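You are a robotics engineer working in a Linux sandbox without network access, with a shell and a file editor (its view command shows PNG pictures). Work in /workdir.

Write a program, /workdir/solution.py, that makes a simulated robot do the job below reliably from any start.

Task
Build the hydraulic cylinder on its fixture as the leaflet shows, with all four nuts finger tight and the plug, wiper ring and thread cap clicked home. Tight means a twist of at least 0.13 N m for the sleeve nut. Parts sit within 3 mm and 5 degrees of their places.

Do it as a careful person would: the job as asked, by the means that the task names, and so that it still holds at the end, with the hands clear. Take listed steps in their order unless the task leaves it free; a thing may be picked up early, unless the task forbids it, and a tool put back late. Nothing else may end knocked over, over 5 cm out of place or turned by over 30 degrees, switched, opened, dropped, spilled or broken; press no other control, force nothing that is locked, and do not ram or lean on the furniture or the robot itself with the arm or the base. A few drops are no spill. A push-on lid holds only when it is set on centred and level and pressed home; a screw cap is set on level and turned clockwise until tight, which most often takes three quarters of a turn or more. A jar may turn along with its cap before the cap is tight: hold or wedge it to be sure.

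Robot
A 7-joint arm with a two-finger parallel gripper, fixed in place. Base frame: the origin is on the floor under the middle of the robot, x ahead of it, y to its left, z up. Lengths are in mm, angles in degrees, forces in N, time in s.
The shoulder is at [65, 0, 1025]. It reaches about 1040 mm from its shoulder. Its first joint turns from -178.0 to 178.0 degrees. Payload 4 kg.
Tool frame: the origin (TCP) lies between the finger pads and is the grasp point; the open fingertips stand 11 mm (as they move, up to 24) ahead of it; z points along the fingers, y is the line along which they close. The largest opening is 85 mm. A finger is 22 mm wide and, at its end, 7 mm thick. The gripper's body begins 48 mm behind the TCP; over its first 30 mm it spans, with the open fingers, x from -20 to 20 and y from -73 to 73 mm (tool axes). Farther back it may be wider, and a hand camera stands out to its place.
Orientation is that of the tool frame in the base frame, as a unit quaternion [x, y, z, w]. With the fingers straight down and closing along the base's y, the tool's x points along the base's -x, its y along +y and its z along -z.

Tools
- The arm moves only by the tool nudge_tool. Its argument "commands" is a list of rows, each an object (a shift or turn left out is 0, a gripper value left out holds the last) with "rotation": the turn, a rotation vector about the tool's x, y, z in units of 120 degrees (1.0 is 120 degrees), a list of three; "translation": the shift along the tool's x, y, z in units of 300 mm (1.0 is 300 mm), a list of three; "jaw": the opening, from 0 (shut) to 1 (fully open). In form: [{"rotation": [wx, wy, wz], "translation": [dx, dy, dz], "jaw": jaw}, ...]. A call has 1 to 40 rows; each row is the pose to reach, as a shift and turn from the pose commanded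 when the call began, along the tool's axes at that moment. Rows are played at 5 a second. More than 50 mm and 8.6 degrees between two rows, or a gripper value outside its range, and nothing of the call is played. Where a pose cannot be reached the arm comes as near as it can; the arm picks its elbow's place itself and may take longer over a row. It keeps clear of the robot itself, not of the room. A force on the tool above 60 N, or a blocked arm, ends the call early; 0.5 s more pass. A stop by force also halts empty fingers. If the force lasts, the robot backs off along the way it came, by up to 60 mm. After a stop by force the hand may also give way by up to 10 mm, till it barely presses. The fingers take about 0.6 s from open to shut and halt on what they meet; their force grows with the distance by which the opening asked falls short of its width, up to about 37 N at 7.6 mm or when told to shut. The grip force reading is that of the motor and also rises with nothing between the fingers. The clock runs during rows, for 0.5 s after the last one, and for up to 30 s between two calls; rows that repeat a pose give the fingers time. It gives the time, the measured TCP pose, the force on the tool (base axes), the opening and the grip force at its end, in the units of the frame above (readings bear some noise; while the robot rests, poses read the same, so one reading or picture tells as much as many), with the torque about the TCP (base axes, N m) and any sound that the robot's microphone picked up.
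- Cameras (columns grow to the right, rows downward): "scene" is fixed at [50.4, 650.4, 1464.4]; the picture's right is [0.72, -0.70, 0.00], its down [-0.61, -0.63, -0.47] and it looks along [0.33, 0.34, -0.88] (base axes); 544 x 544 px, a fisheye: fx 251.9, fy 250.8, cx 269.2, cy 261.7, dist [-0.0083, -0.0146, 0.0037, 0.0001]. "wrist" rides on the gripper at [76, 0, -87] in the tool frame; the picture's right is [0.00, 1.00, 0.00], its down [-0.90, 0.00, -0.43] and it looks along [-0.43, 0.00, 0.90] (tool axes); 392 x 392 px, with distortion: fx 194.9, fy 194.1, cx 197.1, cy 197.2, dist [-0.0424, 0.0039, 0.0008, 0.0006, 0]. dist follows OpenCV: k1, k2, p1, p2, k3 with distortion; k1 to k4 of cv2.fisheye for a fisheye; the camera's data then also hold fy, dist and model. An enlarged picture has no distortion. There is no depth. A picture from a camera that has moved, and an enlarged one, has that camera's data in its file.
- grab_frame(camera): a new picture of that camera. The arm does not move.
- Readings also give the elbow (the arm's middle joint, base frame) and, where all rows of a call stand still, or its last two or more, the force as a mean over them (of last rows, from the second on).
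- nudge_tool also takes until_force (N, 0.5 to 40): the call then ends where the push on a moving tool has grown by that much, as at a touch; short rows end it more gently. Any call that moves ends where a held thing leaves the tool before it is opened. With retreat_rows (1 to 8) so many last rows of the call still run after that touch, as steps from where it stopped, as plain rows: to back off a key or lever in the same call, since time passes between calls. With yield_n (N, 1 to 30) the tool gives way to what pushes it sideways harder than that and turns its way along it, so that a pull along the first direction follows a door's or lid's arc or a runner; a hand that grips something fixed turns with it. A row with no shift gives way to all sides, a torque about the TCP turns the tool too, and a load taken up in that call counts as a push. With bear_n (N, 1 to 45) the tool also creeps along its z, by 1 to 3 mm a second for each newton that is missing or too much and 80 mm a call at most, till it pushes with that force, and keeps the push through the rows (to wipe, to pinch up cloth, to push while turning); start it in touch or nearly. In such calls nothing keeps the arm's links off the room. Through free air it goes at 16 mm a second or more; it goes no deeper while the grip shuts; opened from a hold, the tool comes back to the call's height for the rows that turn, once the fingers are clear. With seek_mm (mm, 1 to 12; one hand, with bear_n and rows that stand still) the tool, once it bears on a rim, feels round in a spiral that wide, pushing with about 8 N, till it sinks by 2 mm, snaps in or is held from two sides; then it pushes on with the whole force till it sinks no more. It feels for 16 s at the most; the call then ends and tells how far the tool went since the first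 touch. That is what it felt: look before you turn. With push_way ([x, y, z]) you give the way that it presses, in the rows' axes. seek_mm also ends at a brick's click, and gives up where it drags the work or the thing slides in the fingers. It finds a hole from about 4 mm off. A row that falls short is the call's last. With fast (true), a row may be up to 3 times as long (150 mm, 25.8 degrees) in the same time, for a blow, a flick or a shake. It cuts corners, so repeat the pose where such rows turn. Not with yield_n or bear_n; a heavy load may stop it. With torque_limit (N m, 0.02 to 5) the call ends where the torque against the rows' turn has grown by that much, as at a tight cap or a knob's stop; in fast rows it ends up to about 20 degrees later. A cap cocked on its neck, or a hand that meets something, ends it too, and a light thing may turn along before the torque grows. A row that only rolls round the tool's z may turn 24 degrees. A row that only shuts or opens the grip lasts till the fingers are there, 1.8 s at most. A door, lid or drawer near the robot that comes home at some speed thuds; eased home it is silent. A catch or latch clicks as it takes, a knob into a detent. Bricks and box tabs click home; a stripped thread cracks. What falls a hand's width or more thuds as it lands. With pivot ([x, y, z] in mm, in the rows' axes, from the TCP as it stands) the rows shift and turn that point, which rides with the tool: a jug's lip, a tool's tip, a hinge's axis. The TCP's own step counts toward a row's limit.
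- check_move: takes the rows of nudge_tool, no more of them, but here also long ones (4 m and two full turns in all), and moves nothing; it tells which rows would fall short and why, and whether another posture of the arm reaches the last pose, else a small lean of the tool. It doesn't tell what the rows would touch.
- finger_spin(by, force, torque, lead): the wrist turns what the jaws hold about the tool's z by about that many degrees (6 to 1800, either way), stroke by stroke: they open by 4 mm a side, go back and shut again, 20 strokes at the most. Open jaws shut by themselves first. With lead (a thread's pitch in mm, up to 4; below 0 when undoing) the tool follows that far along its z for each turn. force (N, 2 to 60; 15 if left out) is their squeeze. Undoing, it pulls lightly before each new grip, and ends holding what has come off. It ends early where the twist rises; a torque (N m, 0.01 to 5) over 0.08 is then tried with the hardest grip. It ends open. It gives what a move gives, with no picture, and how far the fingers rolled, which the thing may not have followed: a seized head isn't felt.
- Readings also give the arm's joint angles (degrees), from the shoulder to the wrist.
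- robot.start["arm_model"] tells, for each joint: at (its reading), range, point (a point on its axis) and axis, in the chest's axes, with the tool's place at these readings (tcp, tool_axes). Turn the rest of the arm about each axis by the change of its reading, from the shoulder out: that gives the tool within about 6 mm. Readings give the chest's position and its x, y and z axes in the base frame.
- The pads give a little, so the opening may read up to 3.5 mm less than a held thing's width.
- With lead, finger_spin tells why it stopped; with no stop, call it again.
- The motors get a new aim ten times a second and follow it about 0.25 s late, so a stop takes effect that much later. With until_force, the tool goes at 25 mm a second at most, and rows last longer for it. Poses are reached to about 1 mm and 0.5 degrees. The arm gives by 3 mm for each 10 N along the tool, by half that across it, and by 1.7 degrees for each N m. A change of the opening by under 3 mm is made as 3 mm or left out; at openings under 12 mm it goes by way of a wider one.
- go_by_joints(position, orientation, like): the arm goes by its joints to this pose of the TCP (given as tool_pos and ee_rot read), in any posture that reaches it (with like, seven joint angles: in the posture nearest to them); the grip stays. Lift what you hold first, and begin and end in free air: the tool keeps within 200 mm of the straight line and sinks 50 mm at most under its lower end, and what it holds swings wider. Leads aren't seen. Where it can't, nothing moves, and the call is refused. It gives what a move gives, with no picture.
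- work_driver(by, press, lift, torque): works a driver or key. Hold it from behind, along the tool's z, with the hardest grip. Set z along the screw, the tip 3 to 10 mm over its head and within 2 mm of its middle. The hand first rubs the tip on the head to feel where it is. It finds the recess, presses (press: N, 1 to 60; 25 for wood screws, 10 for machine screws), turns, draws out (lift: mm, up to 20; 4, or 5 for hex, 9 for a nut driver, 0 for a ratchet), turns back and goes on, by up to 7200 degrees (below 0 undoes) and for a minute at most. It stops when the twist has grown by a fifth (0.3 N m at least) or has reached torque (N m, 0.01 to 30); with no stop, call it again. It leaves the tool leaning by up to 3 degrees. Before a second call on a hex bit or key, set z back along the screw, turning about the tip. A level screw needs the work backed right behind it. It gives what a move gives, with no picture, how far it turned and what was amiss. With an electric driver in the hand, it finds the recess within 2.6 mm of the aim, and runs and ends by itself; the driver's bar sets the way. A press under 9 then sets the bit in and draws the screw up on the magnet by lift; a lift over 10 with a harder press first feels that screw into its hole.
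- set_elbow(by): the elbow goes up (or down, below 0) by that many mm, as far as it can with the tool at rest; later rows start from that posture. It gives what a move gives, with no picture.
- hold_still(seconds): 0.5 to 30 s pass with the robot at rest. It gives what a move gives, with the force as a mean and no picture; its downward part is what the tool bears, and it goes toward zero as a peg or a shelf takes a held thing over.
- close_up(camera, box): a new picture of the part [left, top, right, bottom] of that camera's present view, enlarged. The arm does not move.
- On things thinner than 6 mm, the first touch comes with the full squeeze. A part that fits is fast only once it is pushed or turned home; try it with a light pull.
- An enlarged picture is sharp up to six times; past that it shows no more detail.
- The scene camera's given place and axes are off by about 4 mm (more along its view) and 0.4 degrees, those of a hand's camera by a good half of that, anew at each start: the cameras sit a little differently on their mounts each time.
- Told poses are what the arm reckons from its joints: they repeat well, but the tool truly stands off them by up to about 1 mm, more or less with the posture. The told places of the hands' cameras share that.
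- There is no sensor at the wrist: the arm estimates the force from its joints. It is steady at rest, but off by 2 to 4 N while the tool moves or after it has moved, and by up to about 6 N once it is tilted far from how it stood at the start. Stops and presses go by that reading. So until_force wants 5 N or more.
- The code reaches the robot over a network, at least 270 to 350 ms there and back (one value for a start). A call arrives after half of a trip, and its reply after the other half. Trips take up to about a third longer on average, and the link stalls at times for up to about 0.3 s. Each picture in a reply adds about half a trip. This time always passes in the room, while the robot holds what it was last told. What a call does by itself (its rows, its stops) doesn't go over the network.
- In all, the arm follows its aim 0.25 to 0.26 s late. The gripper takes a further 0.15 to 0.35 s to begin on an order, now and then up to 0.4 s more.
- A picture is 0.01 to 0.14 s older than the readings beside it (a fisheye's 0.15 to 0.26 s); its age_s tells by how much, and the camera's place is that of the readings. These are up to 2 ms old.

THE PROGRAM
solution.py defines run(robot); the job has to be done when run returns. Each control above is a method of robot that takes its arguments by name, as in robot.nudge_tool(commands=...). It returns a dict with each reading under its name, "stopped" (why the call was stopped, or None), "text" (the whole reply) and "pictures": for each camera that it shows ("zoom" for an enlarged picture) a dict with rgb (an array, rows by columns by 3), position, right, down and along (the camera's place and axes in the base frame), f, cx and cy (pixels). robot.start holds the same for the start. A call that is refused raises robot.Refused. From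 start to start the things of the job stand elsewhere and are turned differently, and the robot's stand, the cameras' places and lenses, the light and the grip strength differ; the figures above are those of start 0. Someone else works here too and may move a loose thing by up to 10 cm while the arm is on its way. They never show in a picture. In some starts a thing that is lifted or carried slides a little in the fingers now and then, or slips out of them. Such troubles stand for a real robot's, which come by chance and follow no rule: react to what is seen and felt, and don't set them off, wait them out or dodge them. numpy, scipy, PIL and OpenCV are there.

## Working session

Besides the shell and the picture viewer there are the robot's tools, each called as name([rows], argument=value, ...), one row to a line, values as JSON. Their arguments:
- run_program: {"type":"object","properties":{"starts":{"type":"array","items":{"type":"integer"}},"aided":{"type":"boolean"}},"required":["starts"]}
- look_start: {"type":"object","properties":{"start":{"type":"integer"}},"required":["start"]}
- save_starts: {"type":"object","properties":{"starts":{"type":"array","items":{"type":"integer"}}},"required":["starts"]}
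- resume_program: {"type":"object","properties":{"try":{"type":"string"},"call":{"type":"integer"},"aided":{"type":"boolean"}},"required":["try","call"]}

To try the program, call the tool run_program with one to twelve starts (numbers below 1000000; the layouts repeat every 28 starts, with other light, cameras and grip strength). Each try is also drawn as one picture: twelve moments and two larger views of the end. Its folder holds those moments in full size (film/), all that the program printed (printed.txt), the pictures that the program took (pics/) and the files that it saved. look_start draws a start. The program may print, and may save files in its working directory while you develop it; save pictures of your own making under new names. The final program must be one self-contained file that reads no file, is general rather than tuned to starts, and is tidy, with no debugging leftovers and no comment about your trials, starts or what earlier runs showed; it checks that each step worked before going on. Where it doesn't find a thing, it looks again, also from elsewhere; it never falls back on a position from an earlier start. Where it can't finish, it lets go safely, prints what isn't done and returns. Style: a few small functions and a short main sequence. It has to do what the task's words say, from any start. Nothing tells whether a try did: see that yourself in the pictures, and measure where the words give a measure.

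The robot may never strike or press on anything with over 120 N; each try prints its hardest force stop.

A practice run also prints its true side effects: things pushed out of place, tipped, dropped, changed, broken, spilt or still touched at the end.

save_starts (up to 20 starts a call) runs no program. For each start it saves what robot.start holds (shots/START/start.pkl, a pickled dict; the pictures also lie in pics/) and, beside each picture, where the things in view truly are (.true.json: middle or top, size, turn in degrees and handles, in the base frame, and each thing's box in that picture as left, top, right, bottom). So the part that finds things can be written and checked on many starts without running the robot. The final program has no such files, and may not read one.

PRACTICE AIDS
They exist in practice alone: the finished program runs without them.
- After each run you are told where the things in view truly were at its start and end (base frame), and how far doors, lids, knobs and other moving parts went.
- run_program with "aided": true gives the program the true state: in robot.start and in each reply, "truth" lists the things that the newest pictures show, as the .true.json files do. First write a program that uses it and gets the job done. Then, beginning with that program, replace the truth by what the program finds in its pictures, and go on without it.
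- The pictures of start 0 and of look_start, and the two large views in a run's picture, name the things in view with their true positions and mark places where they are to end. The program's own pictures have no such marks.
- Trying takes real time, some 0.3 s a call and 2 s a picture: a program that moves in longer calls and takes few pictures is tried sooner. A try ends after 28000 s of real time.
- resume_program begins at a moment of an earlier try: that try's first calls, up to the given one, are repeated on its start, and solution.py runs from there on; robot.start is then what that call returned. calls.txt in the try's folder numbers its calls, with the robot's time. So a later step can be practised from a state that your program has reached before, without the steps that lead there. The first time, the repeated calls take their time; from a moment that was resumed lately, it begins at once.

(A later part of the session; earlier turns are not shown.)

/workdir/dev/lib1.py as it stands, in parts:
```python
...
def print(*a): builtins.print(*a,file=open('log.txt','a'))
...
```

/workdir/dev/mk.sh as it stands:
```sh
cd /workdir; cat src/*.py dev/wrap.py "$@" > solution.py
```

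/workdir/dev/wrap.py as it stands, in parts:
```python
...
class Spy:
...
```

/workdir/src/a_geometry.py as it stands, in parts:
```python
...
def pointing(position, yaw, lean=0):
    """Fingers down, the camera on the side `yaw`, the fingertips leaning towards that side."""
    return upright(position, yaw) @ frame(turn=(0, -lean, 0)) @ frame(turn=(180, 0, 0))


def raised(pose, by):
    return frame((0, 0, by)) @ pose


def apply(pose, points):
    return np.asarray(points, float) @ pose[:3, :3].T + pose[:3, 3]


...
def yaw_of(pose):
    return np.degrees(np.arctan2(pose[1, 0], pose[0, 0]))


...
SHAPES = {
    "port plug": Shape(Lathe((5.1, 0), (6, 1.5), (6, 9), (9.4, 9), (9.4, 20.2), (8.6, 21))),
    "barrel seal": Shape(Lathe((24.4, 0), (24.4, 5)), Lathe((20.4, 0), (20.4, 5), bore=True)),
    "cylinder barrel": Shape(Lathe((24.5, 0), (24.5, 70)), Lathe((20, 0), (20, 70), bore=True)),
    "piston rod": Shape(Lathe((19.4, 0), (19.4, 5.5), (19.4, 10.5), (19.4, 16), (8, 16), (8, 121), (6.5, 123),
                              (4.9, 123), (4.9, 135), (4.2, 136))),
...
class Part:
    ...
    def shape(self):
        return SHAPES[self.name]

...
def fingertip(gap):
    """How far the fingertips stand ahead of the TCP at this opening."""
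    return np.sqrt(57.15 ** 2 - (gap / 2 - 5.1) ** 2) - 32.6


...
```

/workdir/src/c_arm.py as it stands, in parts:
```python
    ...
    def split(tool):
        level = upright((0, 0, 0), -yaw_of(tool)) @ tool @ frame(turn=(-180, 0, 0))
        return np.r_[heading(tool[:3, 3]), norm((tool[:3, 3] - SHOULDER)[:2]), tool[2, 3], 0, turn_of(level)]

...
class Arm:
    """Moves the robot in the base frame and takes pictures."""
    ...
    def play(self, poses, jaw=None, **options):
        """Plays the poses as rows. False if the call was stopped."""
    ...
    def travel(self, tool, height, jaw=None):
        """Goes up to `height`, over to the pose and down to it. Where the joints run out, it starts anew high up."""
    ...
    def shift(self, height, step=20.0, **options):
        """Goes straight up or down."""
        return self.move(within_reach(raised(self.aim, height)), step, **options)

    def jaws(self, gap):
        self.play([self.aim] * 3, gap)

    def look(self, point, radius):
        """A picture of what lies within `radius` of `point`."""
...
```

```bash
cd /workdir && cat dev/oracle.py; echo ------; cat dev/e21.py; echo -----; cat dev/lg.sh; cat src/e_bench.py; grep -ho "heard[^]]*" runs/039*/log.txt runs/03[0-6]*/log.txt 2>/dev/null | cut -c1-120 | sort | uniq -c | sort -rn | head -20
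```

```text
def spot_parts(picture,fixture,fitted):
    out=[]
    for t in SPY._last or []:
        if t['name'] in SHAPES and t['foot_top_z'][0]<755 and t['tilt']<5:
            p=truth_pose(t,0); p[2,3]=fixture[2,3]+(12 if t['foot_top_z'][0]>748 else 0)
            out.append(Part(t['name'],p))
    return out
------
def run(robot):
    global SPY
    SPY=Spy(robot)
    try:
        bench=Bench(Arm(SPY)); arm=bench.arm
        rng=np.random.default_rng(int(bench.fixture[0,3]*1000))
        def get(name):
            for _ in range(5):
                try: return fetch(bench,name)
                except Lost as e: LOG('    LOST',name,e); bench.held=None
            raise Failed('five times lost')
        for name in NAMES:
            try:
                g=get(name)
                place=g.part.shape.resting((*g.part.middle[:2],bench.level),g.part.pose)
                if name=='barrel seal': place=g.part.shape.resting(bench.props[0].middle+(0,0,6)+direction(bench.props[0].yaw)*rng.uniform(*OFF)*rng.choice([-1,1]),g.part.pose)
                carry(bench,g,raised(place,rng.uniform(15,45)))
                arm.play([arm.aim]+[raised(arm.aim,k*12) for k in (1,2,3,4)],jaw=min(g.opening+6,85)); bench.held=None
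                p=place[:3,3]; bench.loose.append(Part(name,upright((*p[:2],bench.level)),2))
                bench.face(np.array([*p[:2],bench.level]),470,FROM_ABOVE); arm.look(np.array([*p[:2],bench.level]),600)
                ts=[t for t in SPY._last if t['name']==name and norm(t['centre']-p)<200]
                LOG('    DROPPED',name,[((t['centre']-p).round().tolist(),t['tilt']) for t in ts])
                g=get(name); track_slide(bench,g); put_down(bench,g); LOG('    RECOVERED',name)
            except Failed as e:
                LOG('FAILED',name,e); bench.held=None; arm.jaws(85); arm.shift(30)
    except Exception: LOG('FAILED CRASH',_tb.format_exc()); print('CRASH')
-----
# compact log view
grep -v close_up "$1/log.txt" | sed -E "s/'commands'/n/; s/'jaw': -1.0//; s/ j\[[^]]*\]//; s/nudge_ //; s/'//g; s/  +/ /g" | cut -c1-${2:-230}


# ---------------------------------------------------------------- the bench

# Views as (the hand's lean, how far above the picture's middle the thing is seen), in the order of preference.
FROM_ABOVE = [(10, 14), (0, 24), (0, 12)] + [(lean, 14) for lean in range(15, 56, 5)]
ASLANT = [(0, -8), (0, 0), (20, 35), (30, 26), (40, 16), (50, 10)]
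PARTS = [name for name in SHAPES if name != "seal rest"] + ["sleeve nut"] * 3


class Bench:
    """The fixture, the parts fitted to it and the loose ones round it."""

    def __init__(self, arm):
        fixture, self.wood = search_fixture(arm)
        self.arm, self.fixture = arm, measure_fixture(arm, fixture)
        self.level = self.fixture[2, 3]
        self.loose, self.fitted, self.props, self.held, self.surveys = [], [], [], None, 0
        self.known_spots = [apply(self.fixture, FIXTURE.hull)]
        self.survey(None)

    def missing(self):
        fitted = [part.name for part in self.fitted]
        return [name for name in dict.fromkeys(PARTS) if fitted.count(name) < PARTS.count(name)]

    def free_height(self, part=None):
        """The height at which the TCP passes over everything, with this part in the fingers."""
        tallest = max([self.level + FIXTURE.height] + [other.hull[:, 2].max() for other in self.fitted])
        hanging = 0 if part is None else norm(part.hull - self.arm.tool[:3, 3], axis=1).max()
        return tallest + 14 + max(26, hanging + 6)

    def face(self, point, distance, views, turn=0):
        """Goes to the first of the views that is in reach. False if none is."""
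        for lean, above in views:
            view = facing(point, heading(point) + turn, lean, distance, above)
            view = raised(view, max(self.free_height() - view[2, 3], 0))
            if reachable(view):
                self.arm.travel(view, self.free_height(), OPEN)
                return True
        return False

    def inspect(self, point, radius, distance, wanted, turn=0):
        """Looks at a patch of the bench from above and notes the parts on it. Returns the wanted ones."""
        if not self.face(point, distance, FROM_ABOVE, turn):
            return []
        picture = self.arm.look(point, radius)
        painted = colours(picture, self.wood)
        found = spot_parts(picture, painted, self, wanted)

        def outdated(old):
            shown = painted[picture.silhouette(old.shape, old.pose)]
            gone = picture.shows(picture.project(old.hull)).all() and (shown == WOOD).mean() > 0.95
            return gone or any(norm((old.middle - new.middle)[:2]) < 0.7 * (old.shape.radius + new.shape.radius)
                               for new in found)

        self.loose = [old for old in self.loose if not outdated(old)] + found
        self.known_spots += [part.middle for part in found if part.score > 0.6]
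        for seal in (part for part in found if part.name == "barrel seal" and not self.props):
            rest = match([picture], "seal rest", (*seal.middle[:2], self.level), 0, 12, 1.5)
            self.props += [rest] if rest.score > 0.5 else []
        FOUND(self,found)
        return [part for part in found if part.name == wanted]

    def survey(self, wanted):
        """Looks the whole bench over; each further time from other places."""
        columns = (-300, 20, 340) if self.surveys % 2 == 0 else (-460, -140, 180, 500)
        for x, y in [(x, -125) for x in columns] + [(x, 125) for x in columns[::-1]]:
            self.inspect(apply(self.fixture, (x, y, 10)), 185, 470, wanted, (0, 0, 25, -25)[self.surveys % 4])
        self.surveys += 1

    def measure(self, part):
        """Settles from two close views how the part rests. False if it is no such part."""
        pictures = [look_at(self.arm, part)]
        if self.face(part.middle, 340, ASLANT):
            pictures.append(look_at(self.arm, part))
        matches = [match(pictures, part.name, (*part.middle[:2], self.level + height), tilt, 14, 1)
                   for tilt, height in attitudes(part.name)]
        # An underside has more edges to miss.
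        best = max(matches, key=lambda guess: guess.score + 0.1 * (guess.tilt > 150))
        MEASURED(self,part,matches,best)
        part.pose = best.pose
        return best.score > 0.35

    def find(self, name):
        """A loose part of this name, freshly measured."""
        surveys = self.surveys + 4
        for _ in range(20):
            known = [part for part in self.loose if part.name == name]
            if not known and self.surveys == surveys:
                break
            if not known:
                self.survey(name)
                continue
            last = max(known, key=lambda part: part.score)
            self.loose.remove(last)
            found = self.inspect(last.middle, 125, 330, name)
            part = min(found, key=lambda part: norm(part.middle - last.middle) - 100 * part.score, default=None)
            if part and norm(part.middle - last.middle) < 60:
                if self.measure(part):
                    return part
                self.loose.remove(part)
            elif part:
                part.score += 1
        raise Failed(f"the {name} was not found")

    def things(self, but=None):
        """Points on the fixture and on all other things but one."""
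        others = [other.hull for other in self.loose + self.fitted + self.props if other is not but]
        return np.vstack([apply(self.fixture, FIXTURE.hull), apply(self.fixture, PLATE)] + others)

    def obstacles(self, part, near):
        """Points on what stands round `near`, other than the part. The leaflet leans behind all parts."""
        x, y, _ = apply(inv(self.fixture), near)
        across, up = (values.ravel() for values in np.meshgrid(np.arange(-300, 301, 15), np.arange(0, 290, 12)))
        leaflet = apply(self.fixture, np.c_[x + across, max(225, y + part.shape.radius + 18) + 0.26 * up, up])
        points = np.vstack([self.things(part), leaflet])
        return points[norm((points - near)[:, :2], axis=1) < 150 + 1.2 * (points[:, 2] - self.level)]

    def free_spots(self):
        """Places between the things seen, so surely on the bench, the roomiest first."""
        outline = cv2.convexHull(np.vstack(self.known_spots)[:, :2].astype(np.float32))
        spots = apply(self.fixture, grid(450, 30))
        spots = spots[abs(norm((spots - SHOULDER)[:, :2], axis=1) - 530) < 110]
        taken = self.things()[:, :2]
        inside = np.array([cv2.pointPolygonTest(outline, spot[:2].tolist(), True) for spot in spots])
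        room = np.minimum(cKDTree(taken).query(spots[:, :2])[0], 50 + 2 * inside)
        return spots[np.argsort(-room)][:50]


def look_at(arm, part):
    return arm.look(part.middle, part.shape.size + 16)
     53 heard: thud'
     17 heard: snap'
      1 heard: thud, thud'
      1 heard: thud', 'stopped in row 6: the held thing left the tool; the commanded pose is now the measured one'
      1 heard: snap', 'stopped in row 3: it sank and bears again, or is held from two sides; the commanded pose is now the measu
```

```bash
cd /workdir && python3 - <<'E'
import glob,cv2,numpy as np
fs=sorted(glob.glob('runs/040_start142/pics/*_zoom.png'))[-12:]
ims=[cv2.putText(cv2.resize(cv2.imread(f),(392,392)),f.split('/')[-1][:3],(5,20),0,0.7,(0,255,255),2) for f in fs]
cv2.imwrite('dev/m142.png',np.vstack([np.hstack(ims[i:i+4]) for i in (0,4,8)]))
E
```

```text
(no output)
```

View /workdir/dev/m142.png

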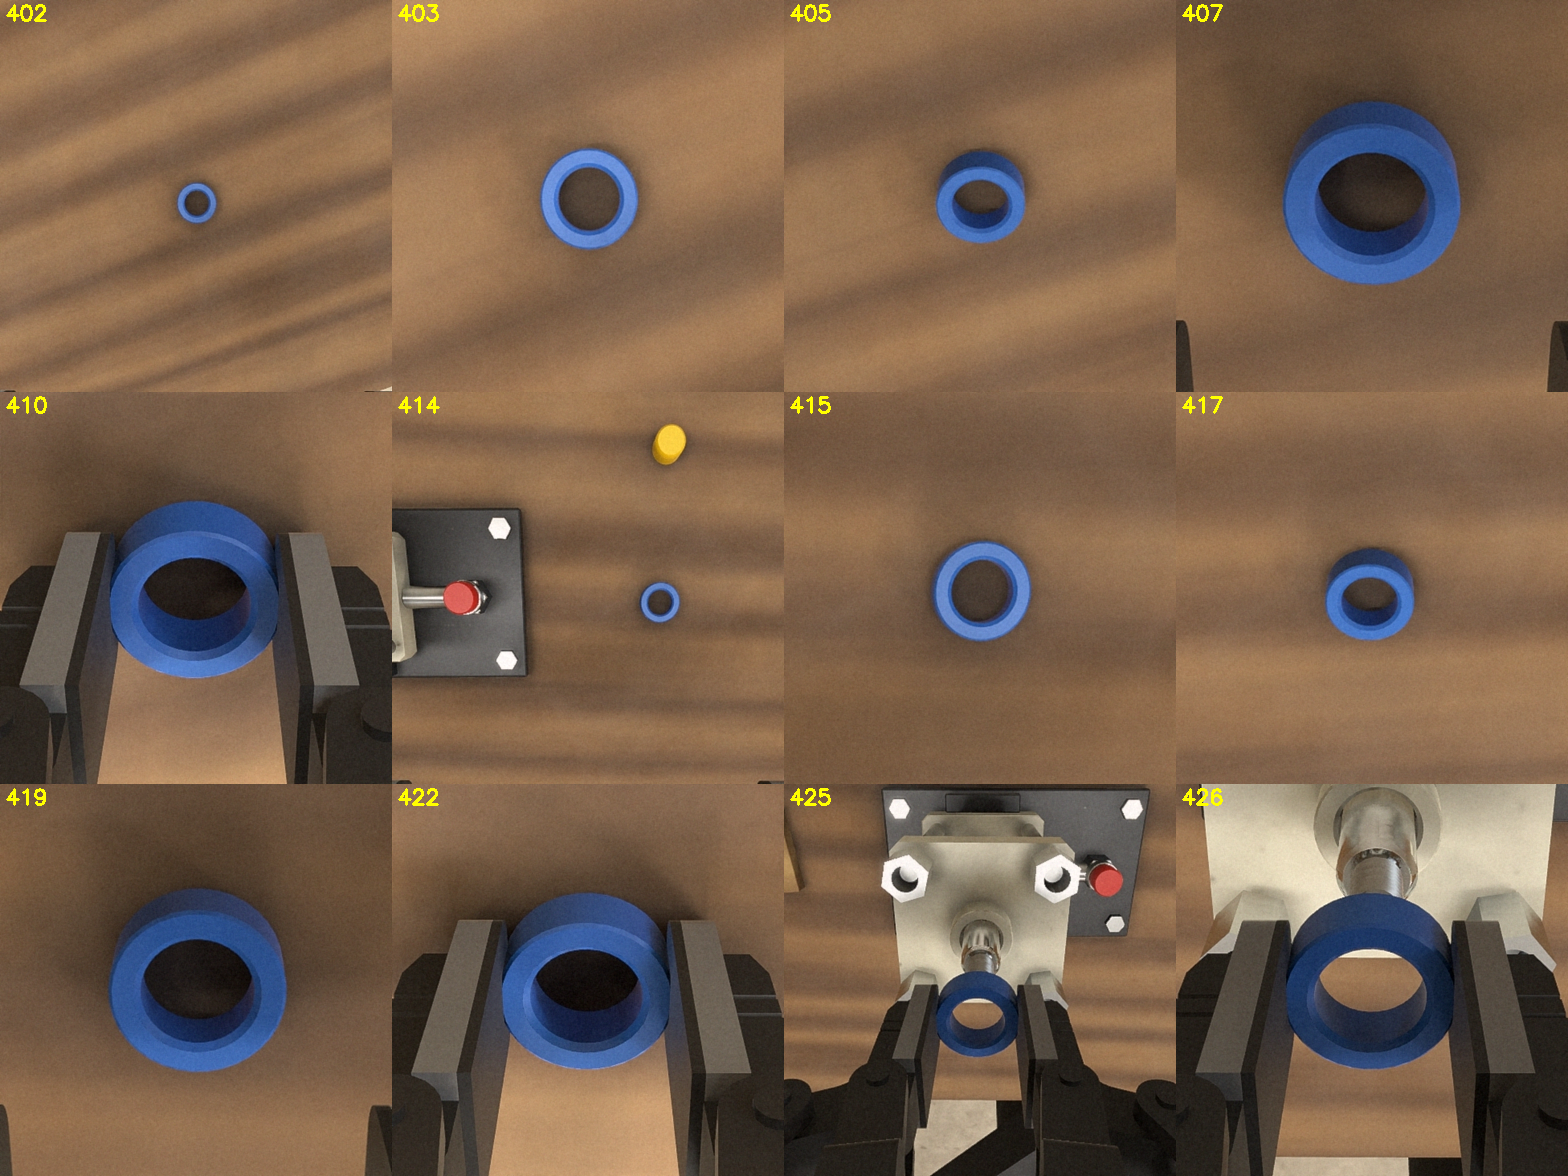

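```bash
cd /workdir && cat > dev/e22.py <<'E'
def run(robot):
    global SPY
    SPY=Spy(robot)
    try:
        arm=Arm(SPY)
        def show(tag):
            arm.look(apply(arm.tool,(0,0,20)),200)
            for t in SPY._last or []:
                if t['name'] in ('wiper ring','piston rod','head cap','gland bush'): print(tag,{k:v for k,v in t.items() if k not in('box',)})
        show('start')
        T={t['name']:t for t in SPY._last}
        level=740.0
        c=np.array(T['piston rod']['centre'],float)
        arm.play([raised(arm.aim,-1.3*i) for i in range(1,48)],until_force=7)
        print(arm.reply['text'])
        arm.jaws(34.7); arm.shift(50); show('released')
        w=[t for t in SPY._last if t['name']=='wiper ring'][0]
        top=pointing((c[0],c[1],w['foot_top_z'][1]+fingertip(18.5)),yaw_of(arm.tool))
        arm.travel(raised(top,30),980,18.5); arm.shift(-12); arm.shift(-26,1.5,until_force=6)
        for _ in range(12):
            arm.play([raised(arm.aim,-1.5),raised(arm.aim,-3)])
            print(arm.reply['tool_pos'],arm.reply['wrist_force'],arm.reply.get('heard'),arm.reply['stopped'])
            if arm.reply['wrist_force'][2]>48: break
        arm.shift(70); show('pressed')
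    except Exception: print(_tb.format_exc())
E
sh dev/mk.sh dev/aid.py dev/e22.py; grep -n "wiper" src/*.py | cut -c1-200
```

```text
src/a_geometry.py:184:    "wiper ring": Shape(Lathe((13, 0), (13, 10)), Lathe((8.4, 0), (8.4, 9), (9.3, 10), bore=True)),
src/d_parts.py:6:COLOURS = {"port plug": (RED,), "piston rod": (GREY, RED), "gland bush": (YELLOW, GREY), "wiper ring": (BLUE, GREY),
src/d_parts.py:10:          "stop tube": (90,), "gland bush": (90, 180), "head cap": (90, 180), "sleeve nut": (90,), "wiper ring": (90,),
src/f_handle.py:8:         "wiper ring": (25.7, 1.8), "thread cap": (18, 5)}
src/g_build.py:27:    Step("wiper ring", 180, 145.5, 144, press_gap=18.5, clicks=True),
```

resume_program(try="040_start142", call=374, aided=true)

```text
start 142: the program ran to its end; ended at 1404 s after 21 calls; force stops 0; side effects: none; picture: runs/041_start142/film.png
truly, at the start (base frame, mm): barrel seal middle [224.0, 595.0, 754.0], turned -41.0 degrees; cylinder barrel middle [227.0, 389.0, 775.0], turned -119.0 degrees; piston rod middle [46.0, 696.0, 808.0], turned -25.0 degrees; stop tube middle [378.0, 582.0, 751.0], turned 92.0 degrees; gland bush middle [297.0, 646.0, 749.0], turned -123.0 degrees; head cap middle [448.0, 312.0, 754.0], turned -104.0 degrees; sleeve nut middle [442.0, 574.0, 750.0], turned 48.0 degrees; sleeve nut middle [455.0, 185.0, 750.0], turned 172.0 degrees; sleeve nut middle [287.0, 324.0, 750.0], turned 94.0 degrees; sleeve nut middle [467.0, 483.0, 750.0], turned -29.0 degrees; wiper ring middle [518.0, 193.0, 745.0], turned 52.0 degrees; port plug middle [520.0, 449.0, 750.0], turned -17.0 degrees; thread cap middle [529.0, 390.0, 749.0], turned -17.0 degrees; cylinder leaflet middle [513.0, 688.0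, 873.0], turned -43.0 degrees
truly, at the end (base frame, mm): cylinder barrel middle [318.0, 474.0, 812.0], turned -166.0 degrees; piston rod middle [318.0, 474.0, 852.0], turned -64.0 degrees; head cap middle [319.0, 474.0, 870.0], turned -135.0 degrees; sleeve nut middle [276.0, 474.0, 882.0], turned -151.0 degrees; sleeve nut middle [361.0, 474.0, 882.0], turned 13.0 degrees; sleeve nut middle [318.0, 431.0, 882.0], turned -6.0 degrees; sleeve nut middle [318.0, 516.0, 882.0], turned 122.0 degrees; wiper ring middle [319.0, 474.0, 889.0], turned -158.0 degrees; port plug middle [376.0, 416.0, 779.0], turned -16.0 degrees; thread cap middle [529.0, 390.0, 749.0], turned -17.0 degrees; seal rest middle [224.0, 595.0, 746.0], turned -41.0 degrees; cylinder leaflet middle [513.0, 688.0, 873.0], turned -43.0 degrees
[80.0, 80.0, 28.0], 'yaw': -135.0, 'tilt': 0, 'foot_top_z': [856.0, 884.0]}
start {'name': 'wiper ring', 'centre': [319.0, 474.0, 929.0], 'size': [26.0, 26.0, 10.0], 'yaw': -158.0, 'tilt': 180, 'foot_top_z': [924.0, 934.0]}
clock: 1379.0
tool_pos: [318.2, 473.7, 909.1]
ee_rot: [0.924, 0.382, 0.002, -0.001]
wrist_force: [0.2, -0.9, 0.7]
ft_torque: [0.08, 0.05, 0.18]
finger_gap: 25.7
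grasp_force: 49.4
joint angles: [57.7, 37.9, -6.2, 78.5, 4.3, 63.6, -19.5]
elbow: [201.9, 215.1, 1357.0]
joints allow a turn about the tool's z of: [200.0, -230.0]
chest position: [-0.0, 0.2, 1024.7]
chest axes: [[1.0, 0.0, 0.0], [0.0, 1.0, 0.0], [0.0, 0.0, 1.0]]
stopped in row 35: the force on the tool changed by as much as was asked; the commanded pose now lies on the row's line, as far along as the tool got
released {'name': 'piston rod', 'centre': [318.0, 474.0, 852.0], 'size': [39.0, 39.0, 136.0], 'yaw': -64.0, 'tilt': 0, 'foot_top_z': [784.0, 920.0]}
released {'name': 'gland bush', 'centre': [318.0, 474.0, 847.0], 'size': [49.0, 49.0, 17.0], 'yaw': -150.0, 'tilt': 0, 'foot_top_z': [839.0, 856.0]}
released {'name': 'head cap', 'centre': [319.0, 474.0, 870.0], 'size': [80.0, 80.0, 28.0], 'yaw': -135.0, 'tilt': 0, 'foot_top_z': [856.0, 884.0]}
released {'name': 'wiper ring', 'centre': [319.0, 474.0, 889.0], 'size': [26.0, 26.0, 10.0], 'yaw': -158.0, 'tilt': 180, 'foot_top_z': [884.0, 894.0]}
[318.4, 474.5, 917.9] [0.6, -3.7, 5.8] None None
[318.3, 474.7, 917.9] [-0.5, -5.0, 10.2] None None
[318.2, 474.7, 917.8] [-1.1, -6.6, 15.2] None None
[318.2, 474.7, 917.8] [-1.8, -8.2, 19.8] None None
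[318.1, 474.7, 917.8] [-2.6, -9.4, 24.3] None None
[318.0, 474.8, 917.8] [-3.7, -10.9, 29.3] None None
[318.0, 474.8, 917.7] [-4.5, -11.9, 34.0] None None
[318.0, 474.7, 917.7] [-6.0, -13.0, 38.2] None None
[317.9, 474.7, 917.6] [-6.0, -12.8, 43.1] None None
[317.9, 474.7, 917.6] [-6.6, -13.9, 48.1] None None
pressed {'name': 'piston rod', 'centre': [318.0, 474.0, 852.0], 'size': [39.0, 39.0, 136.0], 'yaw': -64.0, 'tilt': 0, 'foot_top_z': [784.0, 920.0]}
pressed {'name': 'gland bush', 'centre': [318.0, 474.0, 847.0], 'size': [49.0, 49.0, 17.0], 'yaw': -150.0, 'tilt': 0, 'foot_top_z': [839.0, 856.0]}
pressed {'name': 'head cap', 'centre': [319.0, 474.0, 870.0], 'size': [80.0, 80.0, 28.0], 'yaw': -135.0, 'tilt': 0, 'foot_top_z': [856.0, 884.0]}
pressed {'name': 'wiper ring', 'centre': [319.0, 474.0, 889.0], 'size': [26.0, 26.0, 10.0], 'yaw': -158.0, 'tilt': 180, 'foot_top_z': [884.0, 894.0]}
```

```bash
cd /workdir && cp dev/final_v2.py solution.py && python3 - <<'E'
import cv2,numpy as np
ims=[]
for n in (403,407,410,415,419,422):
    im=cv2.imread(f'runs/040_start142/pics/{n}_zoom.png'); h=im.shape[0]; print(n,im.shape)
    c=im[int(h*.22):int(h*.78),int(h*.22):int(h*.78)] if n not in(403,415) else im[int(h*.34):int(h*.66),int(h*.34):int(h*.66)]
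    c=cv2.resize(c,(520,520),interpolation=cv2.INTER_CUBIC)
    c=np.clip(255*(c/255.)**0.7,0,255).astype(np.uint8)
    ims.append(cv2.putText(c,str(n),(5,20),0,0.7,(0,255,255),2))
cv2.imwrite('dev/m142b.png',np.vstack([np.hstack(ims[:3]),np.hstack(ims[3:])]))
E
sed -n 150,242p src/a_geometry.py; cat runs/041_start142/printed.txt | head -5 | cut -c1-250
```

```text
403 (392, 392, 3)
407 (392, 392, 3)
410 (392, 392, 3)
415 (392, 392, 3)
419 (392, 392, 3)
422 (392, 392, 3)
        points, tangents = map(np.vstack, zip(*(edge for lathe in self.lathes for edge in lathe.edges(eye))))
        seen = ~self.holds(sight_lines(points, eye, 2 * self.size)).any(1)
        return points[seen], tangents[seen]


def sight_lines(points, eye, length=150):
    rays = eye - points
    steps = np.r_[np.geomspace(0.4, 16, 16), np.arange(20, min(length, 150), 4)]
    return points[:, None] + (rays / norm(rays, axis=1, keepdims=True))[:, None] * steps[:, None]


TIE_RODS = ((30, 30), (-30, -30), (30, -30), (-30, 30))
PORT = (82, 0)
FIXTURE = Shape(
    Lathe((92.5, 7.9), (92.5, 8), sides=4, at=(22.4, 0), squash=55 / 92.5),
    Lathe((40, 8), (40, 32), sides=4),
    Lathe((19.6, 32), (19.6, 41), (18.25, 44)),
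    Lathe((10.5, 30), (10.5, 36.8), at=PORT),
    *(Lathe((4.8, 32), (4.8, 140.3), (4, 141.3), at=rod) for rod in TIE_RODS),
    Lathe((7, 36.7), (7, 36.8), at=PORT, bore=True))
PLATE = np.array(list(product(range(-70, 116, 5), range(-55, 56, 5), [8])))
SHAPES = {
    "port plug": Shape(Lathe((5.1, 0), (6, 1.5), (6, 9), (9.4, 9), (9.4, 20.2), (8.6, 21))),
    "barrel seal": Shape(Lathe((24.4, 0), (24.4, 5)), Lathe((20.4, 0), (20.4, 5), bore=True)),
    "cylinder barrel": Shape(Lathe((24.5, 0), (24.5, 70)), Lathe((20, 0), (20, 70), bore=True)),
    "piston rod": Shape(Lathe((19.4, 0), (19.4, 5.5), (19.4, 10.5), (19.4, 16), (8, 16), (8, 121), (6.5, 123),
                              (4.9, 123), (4.9, 135), (4.2, 136))),
    "stop tube": Shape(Lathe((14.8, 0), (14.8, 22)), Lathe((8.5, 0), (8.5, 21), (9.3, 22), bore=True)),
    "gland bush": Shape(Lathe((18.4, 0), (19.6, 3), (19.6, 8), (24.4, 8), (24.4, 17)),
                        Lathe((8.4, 0), (8.4, 16), (9.3, 17), bore=True)),
    "head cap": Shape(Lathe((40, 0), (40, 16.5), sides=4), Lathe((14, 16.5), (14, 28)),
                      Lathe((8.6, 0), (8.6, 16.5), (8.6, 28), bore=True),
                      *(Lathe((5.5, 0), (5.5, 16.5), at=rod, bore=True) for rod in TIE_RODS), period=90),
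    "sleeve nut": Shape(Lathe((8.6, 0), (8.6, 20), sides=6), Lathe((5.15, 0), (5.15, 20), bore=True), period=60),
    "wiper ring": Shape(Lathe((13, 0), (13, 10)), Lathe((8.4, 0), (8.4, 9), (9.3, 10), bore=True)),
    "thread cap": Shape(Lathe((9, 0), (9, 15), (9, 18), (8, 19)), Lathe((6.1, 0), (5, 1.1), (5, 15), bore=True)),
    "seal rest": Shape(Lathe((12, 0), (12, 12), sides=4, squash=38 / 12), period=180),
}


@dataclass(eq=False)
class Part:
    name: str
    pose: np.ndarray
    score: float = 1

    @property
    def shape(self):
        return SHAPES[self.name]

    @property
    def foot(self):
        return self.pose[:3, 3]

    @property
    def middle(self):
        return apply(self.pose, (0, 0, self.shape.height / 2))

    @property
    def yaw(self):
        x, y = self.pose[:2, 2] if self.lying else (self.pose[1, 1], -self.pose[0, 1])
        return np.degrees(np.arctan2(y, x))

    @property
    def lying(self):
        return 30 < self.tilt < 150

    @property
    def tilt(self):
        return np.degrees(np.arccos(np.clip(self.pose[2, 2], -1, 1)))

    @property
    def hull(self):
        return apply(self.pose, self.shape.hull)


def fingertip(gap):
    """How far the fingertips stand ahead of the TCP at this opening."""
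    return np.sqrt(57.15 ** 2 - (gap / 2 - 5.1) ** 2) - 32.6


def hand_boxes(gap):
    """The hand as boxes (low corner, high corner) in the tool frame."""
    y, z = gap / 2, fingertip(gap)
    finger = [((-11, y, z - 12), (11, y + 7, z)),
              ((-11, y, z - 42), (11, y + 13, z - 12)),
              ((-20, y, -56), (20, y + 34, z - 42)),
              ((-20, 0, -85), (20, max(y + 32, 64), -50))]
    mirrored = [((low[0], -high[1], low[2]), (high[0], -low[1], high[2])) for low, high in finger]
    body = [((-40, -40, -200), (40, 40, -85)), ((-65, -18, -135), (-35, 18, -78)),
            ((60, -18, -125), (102, 18, -78)), ((35, -50, -170), (85, 50, -125)), ((-55, -55, -370), (55, 55, -200))]
    return np.array(finger + mirrored + body, float)

start {'name': 'piston rod', 'centre': [318.0, 474.0, 852.0], 'size': [39.0, 39.0, 136.0], 'yaw': -64.0, 'tilt': 0, 'foot_top_z': [784.0, 920.0]}
start {'name': 'gland bush', 'centre': [318.0, 474.0, 847.0], 'size': [49.0, 49.0, 17.0], 'yaw': -150.0, 'tilt': 0, 'foot_top_z': [839.0, 856.0]}
start {'name': 'head cap', 'centre': [319.0, 474.0, 870.0], 'size': [80.0, 80.0, 28.0], 'yaw': -135.0, 'tilt': 0, 'foot_top_z': [856.0, 884.0]}
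start {'name': 'wiper ring', 'centre': [319.0, 474.0, 929.0], 'size': [26.0, 26.0, 10.0], 'yaw': -158.0, 'tilt': 180, 'foot_top_z': [924.0, 934.0]}
clock: 1379.0
```

View /workdir/dev/m142b.png

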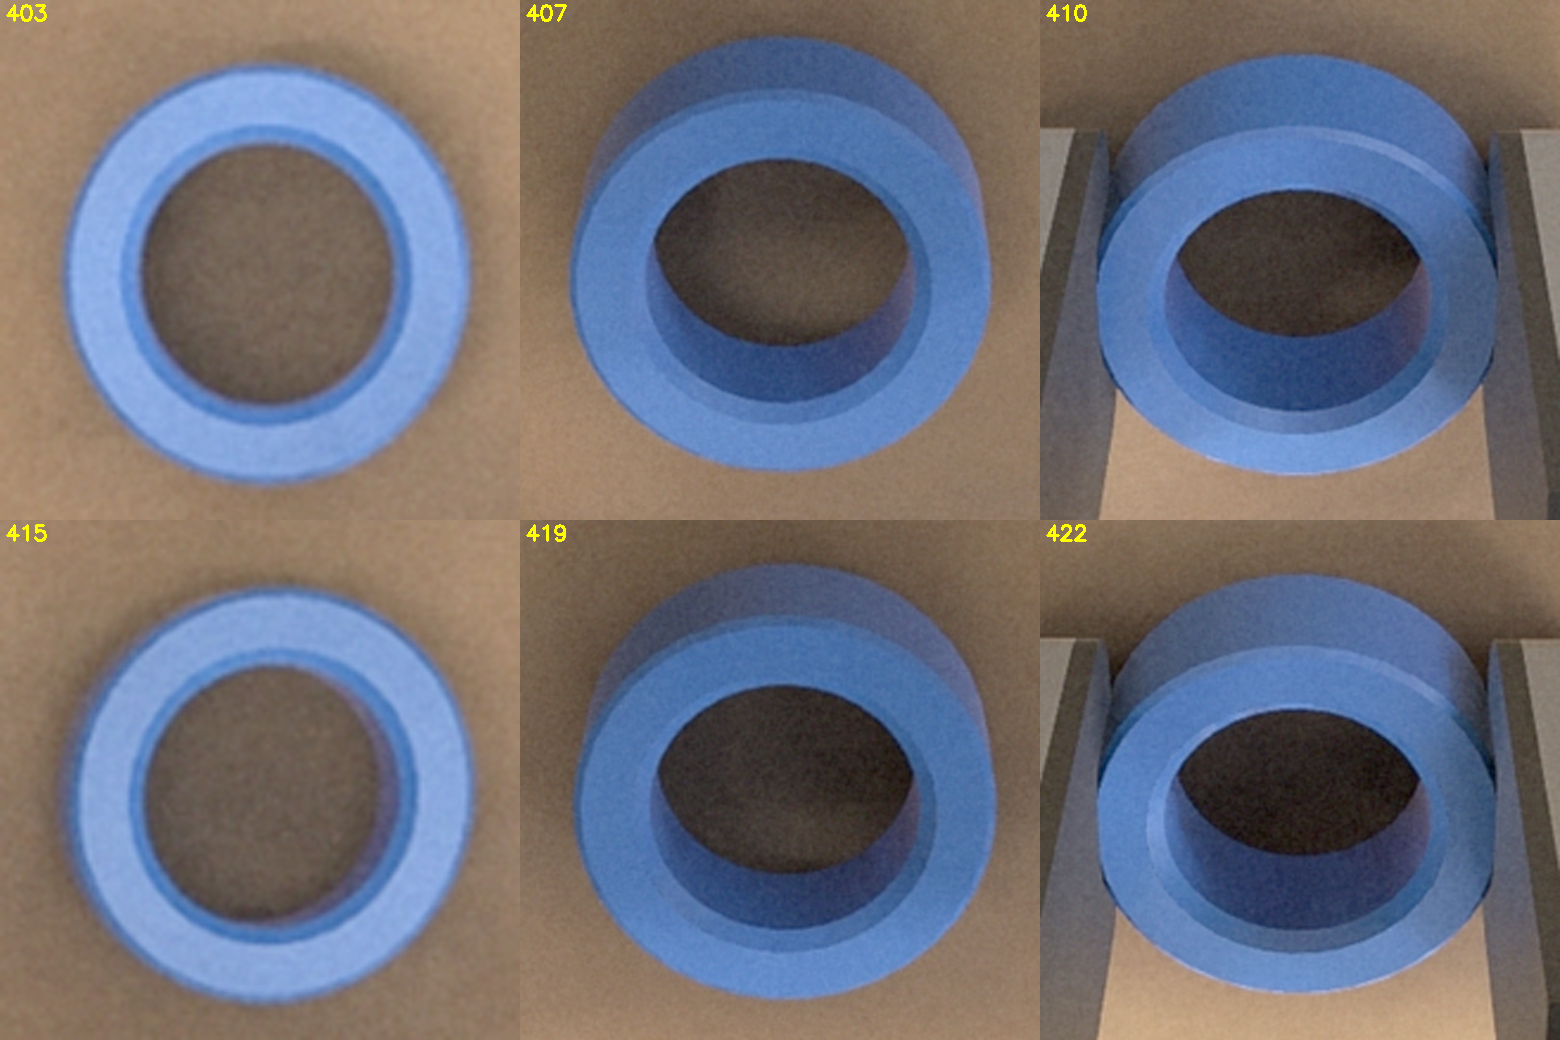

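```bash
cd /workdir && grep -H "    TRUE" runs/*/log.txt | grep -E "tilt 1[0-9][0-9]" | cut -c1-130 | head -30; echo; grep -H "lowered wiper\|pressed wiper" runs/03[0-9]*/log.txt | cut -c1-120 | head -50
cat > dev/e23.py <<'E'
def run(robot):
    global SPY
    SPY=Spy(robot)
    try:
        arm=Arm(SPY)
        def show(tag):
            arm.look(apply(arm.tool,(0,0,20)),400)
            print(tag,[(t['name'],t['tilt'],t['foot_top_z'][0]) for t in SPY._last or [] if t['name'] in SHAPES])
        show('start')
        arm.play([raised(arm.aim,-1.3*i) for i in range(1,48)],until_force=7)
        for _ in range(8):
            arm.play([raised(arm.aim,-1.5),raised(arm.aim,-3)])
            print(arm.reply['tool_pos'],arm.reply['wrist_force'],arm.reply.get('heard'),arm.reply['stopped'])
        show('pressed')
        for _ in range(14):
            arm.play([raised(arm.aim,1.5),raised(arm.aim,3)])
            print(arm.reply['tool_pos'],arm.reply['wrist_force'],arm.reply.get('heard'),arm.reply['stopped'])
        show('pulled')
    except Exception: print(_tb.format_exc())
E
sh dev/mk.sh dev/aid.py dev/e23.py
```

```text
runs/028_start59/log.txt:    TRUE sleeve nut [-31.1, -29.3, 134.1] tilt 180
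runs/028_start59/log.txt:    TRUE sleeve nut [-31.1, -29.3, 134.1] tilt 180
runs/028_start59/log.txt:    TRUE sleeve nut [-31.1, -29.3, 134.1] tilt 180
runs/028_start59/log.txt:    TRUE sleeve nut [-31.1, -29.3, 134.1] tilt 180
runs/028_start59/log.txt:    TRUE sleeve nut [-31.1, -29.3, 132.1] tilt 180
runs/028_start59/log.txt:    TRUE sleeve nut [-31.1, -29.3, 132.1] tilt 180
runs/028_start59/log.txt:    TRUE sleeve nut [-31.1, -29.3, 132.1] tilt 180
runs/028_start59/log.txt:    TRUE sleeve nut [-31.1, -29.3, 132.1] tilt 180
runs/028_start59/log.txt:    TRUE sleeve nut [-31.1, -29.3, 132.1] tilt 180
runs/028_start59/log.txt:    TRUE sleeve nut [-31.1, -29.3, 132.1] tilt 180
runs/028_start59/log.txt:    TRUE sleeve nut [-31.1, -29.3, 132.1] tilt 180
runs/028_start59/log.txt:    TRUE sleeve nut [-31.1, -29.3, 132.1] tilt 180

runs/030_start65/log.txt:    lowered wiper ring [-0.0, 0.4, 145.3]
runs/030_start65/log.txt:    pressed wiper ring 21.3 0.2 True
runs/030_start66/log.txt:    lowered wiper ring [0.2, 0.4, 145.1]
runs/030_start66/log.txt:    pressed wiper ring 16.7 0.3 True
runs/030_start67/log.txt:    lowered wiper ring [0.4, -0.2, 145.3]
runs/030_start67/log.txt:    pressed wiper ring 20.2 -0.3 True
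runs/030_start68/log.txt:    lowered wiper ring [-0.3, 0.6, 145.2]
runs/030_start68/log.txt:    pressed wiper ring 27.1 -0.3 True
runs/039_start112/log.txt:    lowered wiper ring [-0.4, 0.6, 145.4]
runs/039_start112/log.txt:    pressed wiper ring 20.6 0.0 True
runs/039_start121/log.txt:    lowered wiper ring [0.0, 0.3, 145.2]
runs/039_start121/log.txt:    pressed wiper ring 27.6 0.7 False
runs/039_start121/log.txt:    pressed wiper ring 25.6 0.0 True
```

resume_program(try="040_start142", call=374, aided=true)

```text
start 142: the program ran to its end; ended at 1407 s after 27 calls; force stops 0; side effects: cy wiper is still touched; picture: runs/042_start142/film.png
truly, at the start (base frame, mm): barrel seal middle [224.0, 595.0, 754.0], turned -41.0 degrees; cylinder barrel middle [227.0, 389.0, 775.0], turned -119.0 degrees; piston rod middle [46.0, 696.0, 808.0], turned -25.0 degrees; stop tube middle [378.0, 582.0, 751.0], turned 92.0 degrees; gland bush middle [297.0, 646.0, 749.0], turned -123.0 degrees; head cap middle [448.0, 312.0, 754.0], turned -104.0 degrees; sleeve nut middle [442.0, 574.0, 750.0], turned 48.0 degrees; sleeve nut middle [455.0, 185.0, 750.0], turned 172.0 degrees; sleeve nut middle [287.0, 324.0, 750.0], turned 94.0 degrees; sleeve nut middle [467.0, 483.0, 750.0], turned -29.0 degrees; wiper ring middle [518.0, 193.0, 745.0], turned 52.0 degrees; port plug middle [520.0, 449.0, 750.0], turned -17.0 degrees; thread cap middle [529.0, 390.0, 749.0], turned -17.0 degrees; cylinder leaflet middle [513.0, 688.0, 873.0], turned -43.0 degrees
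truly, at the end (base frame, mm): cylinder barrel middle [318.0, 474.0, 812.0], turned -167.0 degrees; piston rod middle [318.0, 474.0, 852.0], turned -64.0 degrees; head cap middle [319.0, 474.0, 870.0], turned -135.0 degrees; sleeve nut middle [276.0, 474.0, 882.0], turned -151.0 degrees; sleeve nut middle [361.0, 474.0, 882.0], turned 13.0 degrees; sleeve nut middle [318.0, 431.0, 882.0], turned -6.0 degrees; sleeve nut middle [318.0, 516.0, 882.0], turned 122.0 degrees; wiper ring middle [318.0, 473.0, 909.0], turned -156.0 degrees; port plug middle [376.0, 416.0, 779.0], turned -16.0 degrees; thread cap middle [529.0, 390.0, 749.0], turned -17.0 degrees; seal rest middle [224.0, 595.0, 746.0], turned -41.0 degrees; cylinder leaflet middle [513.0, 688.0, 873.0], turned -43.0 degrees
start [('cylinder barrel', 0, 777.0), ('piston rod', 0, 784.0), ('head cap', 0, 856.0), ('sleeve nut', 0, 872.0), ('sleeve nut', 0, 872.0), ('sleeve nut', 0, 872.0), ('sleeve nut', 0, 872.0), ('wiper ring', 180, 924.0), ('port plug', 0, 768.0), ('thread cap', 0, 740.0), ('seal rest', 0, 740.0)]
[318.2, 473.5, 909.1] [-0.8, -1.4, 5.6] None None
[318.3, 473.7, 909.1] [-2.1, -2.8, 10.9] None None
[318.4, 473.8, 909.1] [-2.3, -4.7, 15.0] None None
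[318.4, 473.8, 909.1] [-3.3, -6.3, 19.4] None None
[318.3, 473.8, 909.0] [-4.2, -8.0, 24.2] None None
[319.0, 474.4, 907.8] [-4.4, -9.1, 27.8] None None
[319.1, 474.6, 907.4] [-4.3, -8.8, 29.7] None None
[319.2, 474.6, 907.4] [-4.9, -10.1, 34.3] None None
pressed [('barrel seal', 0, 772.0), ('cylinder barrel', 0, 777.0), ('piston rod', 0, 784.0), ('head cap', 0, 856.0), ('sleeve nut', 0, 872.0), ('sleeve nut', 0, 872.0), ('sleeve nut', 0, 872.0), ('sleeve nut', 0, 872.0), ('wiper ring', 180, 884.0), ('port plug', 0, 768.0), ('thread cap', 0, 740.0), ('seal rest', 0, 740.0)]
[319.2, 474.7, 907.4] [-4.3, -8.8, 29.5] None None
[319.3, 474.8, 907.4] [-3.5, -7.7, 24.9] None None
[319.3, 474.8, 907.4] [-2.8, -6.1, 20.2] None None
[319.3, 474.8, 907.4] [-2.0, -4.5, 15.4] None None
[319.4, 474.9, 907.4] [-1.0, -2.8, 10.2] None None
[319.4, 474.9, 907.4] [-0.8, -2.1, 7.8] None None
[318.9, 474.2, 907.5] [0.5, -1.2, 1.3] None None
[318.4, 473.3, 908.7] [1.0, -0.1, -0.1] None None
[318.6, 473.3, 912.2] [1.2, -1.7, -2.4] None None
[318.4, 473.7, 915.0] [0.2, -1.1, -2.9] None None
[318.5, 473.6, 918.6] [1.0, -1.9, -2.0] None None
[318.1, 473.6, 921.7] [1.7, -0.1, -2.3] None None
[318.3, 473.6, 924.3] [0.3, -1.9, -2.1] None None
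[318.3, 473.6, 927.1] [1.2, -0.6, -2.1] None None
pulled [('cylinder barrel', 0, 777.0), ('piston rod', 0, 784.0), ('head cap', 0, 856.0), ('sleeve nut', 0, 872.0), ('sleeve nut', 0, 872.0), ('sleeve nut', 0, 872.0), ('sleeve nut', 0, 872.0), ('wiper ring', 179, 903.0), ('port plug', 0, 768.0), ('thread cap', 0, 740.0), ('seal rest', 0, 740.0)]
```

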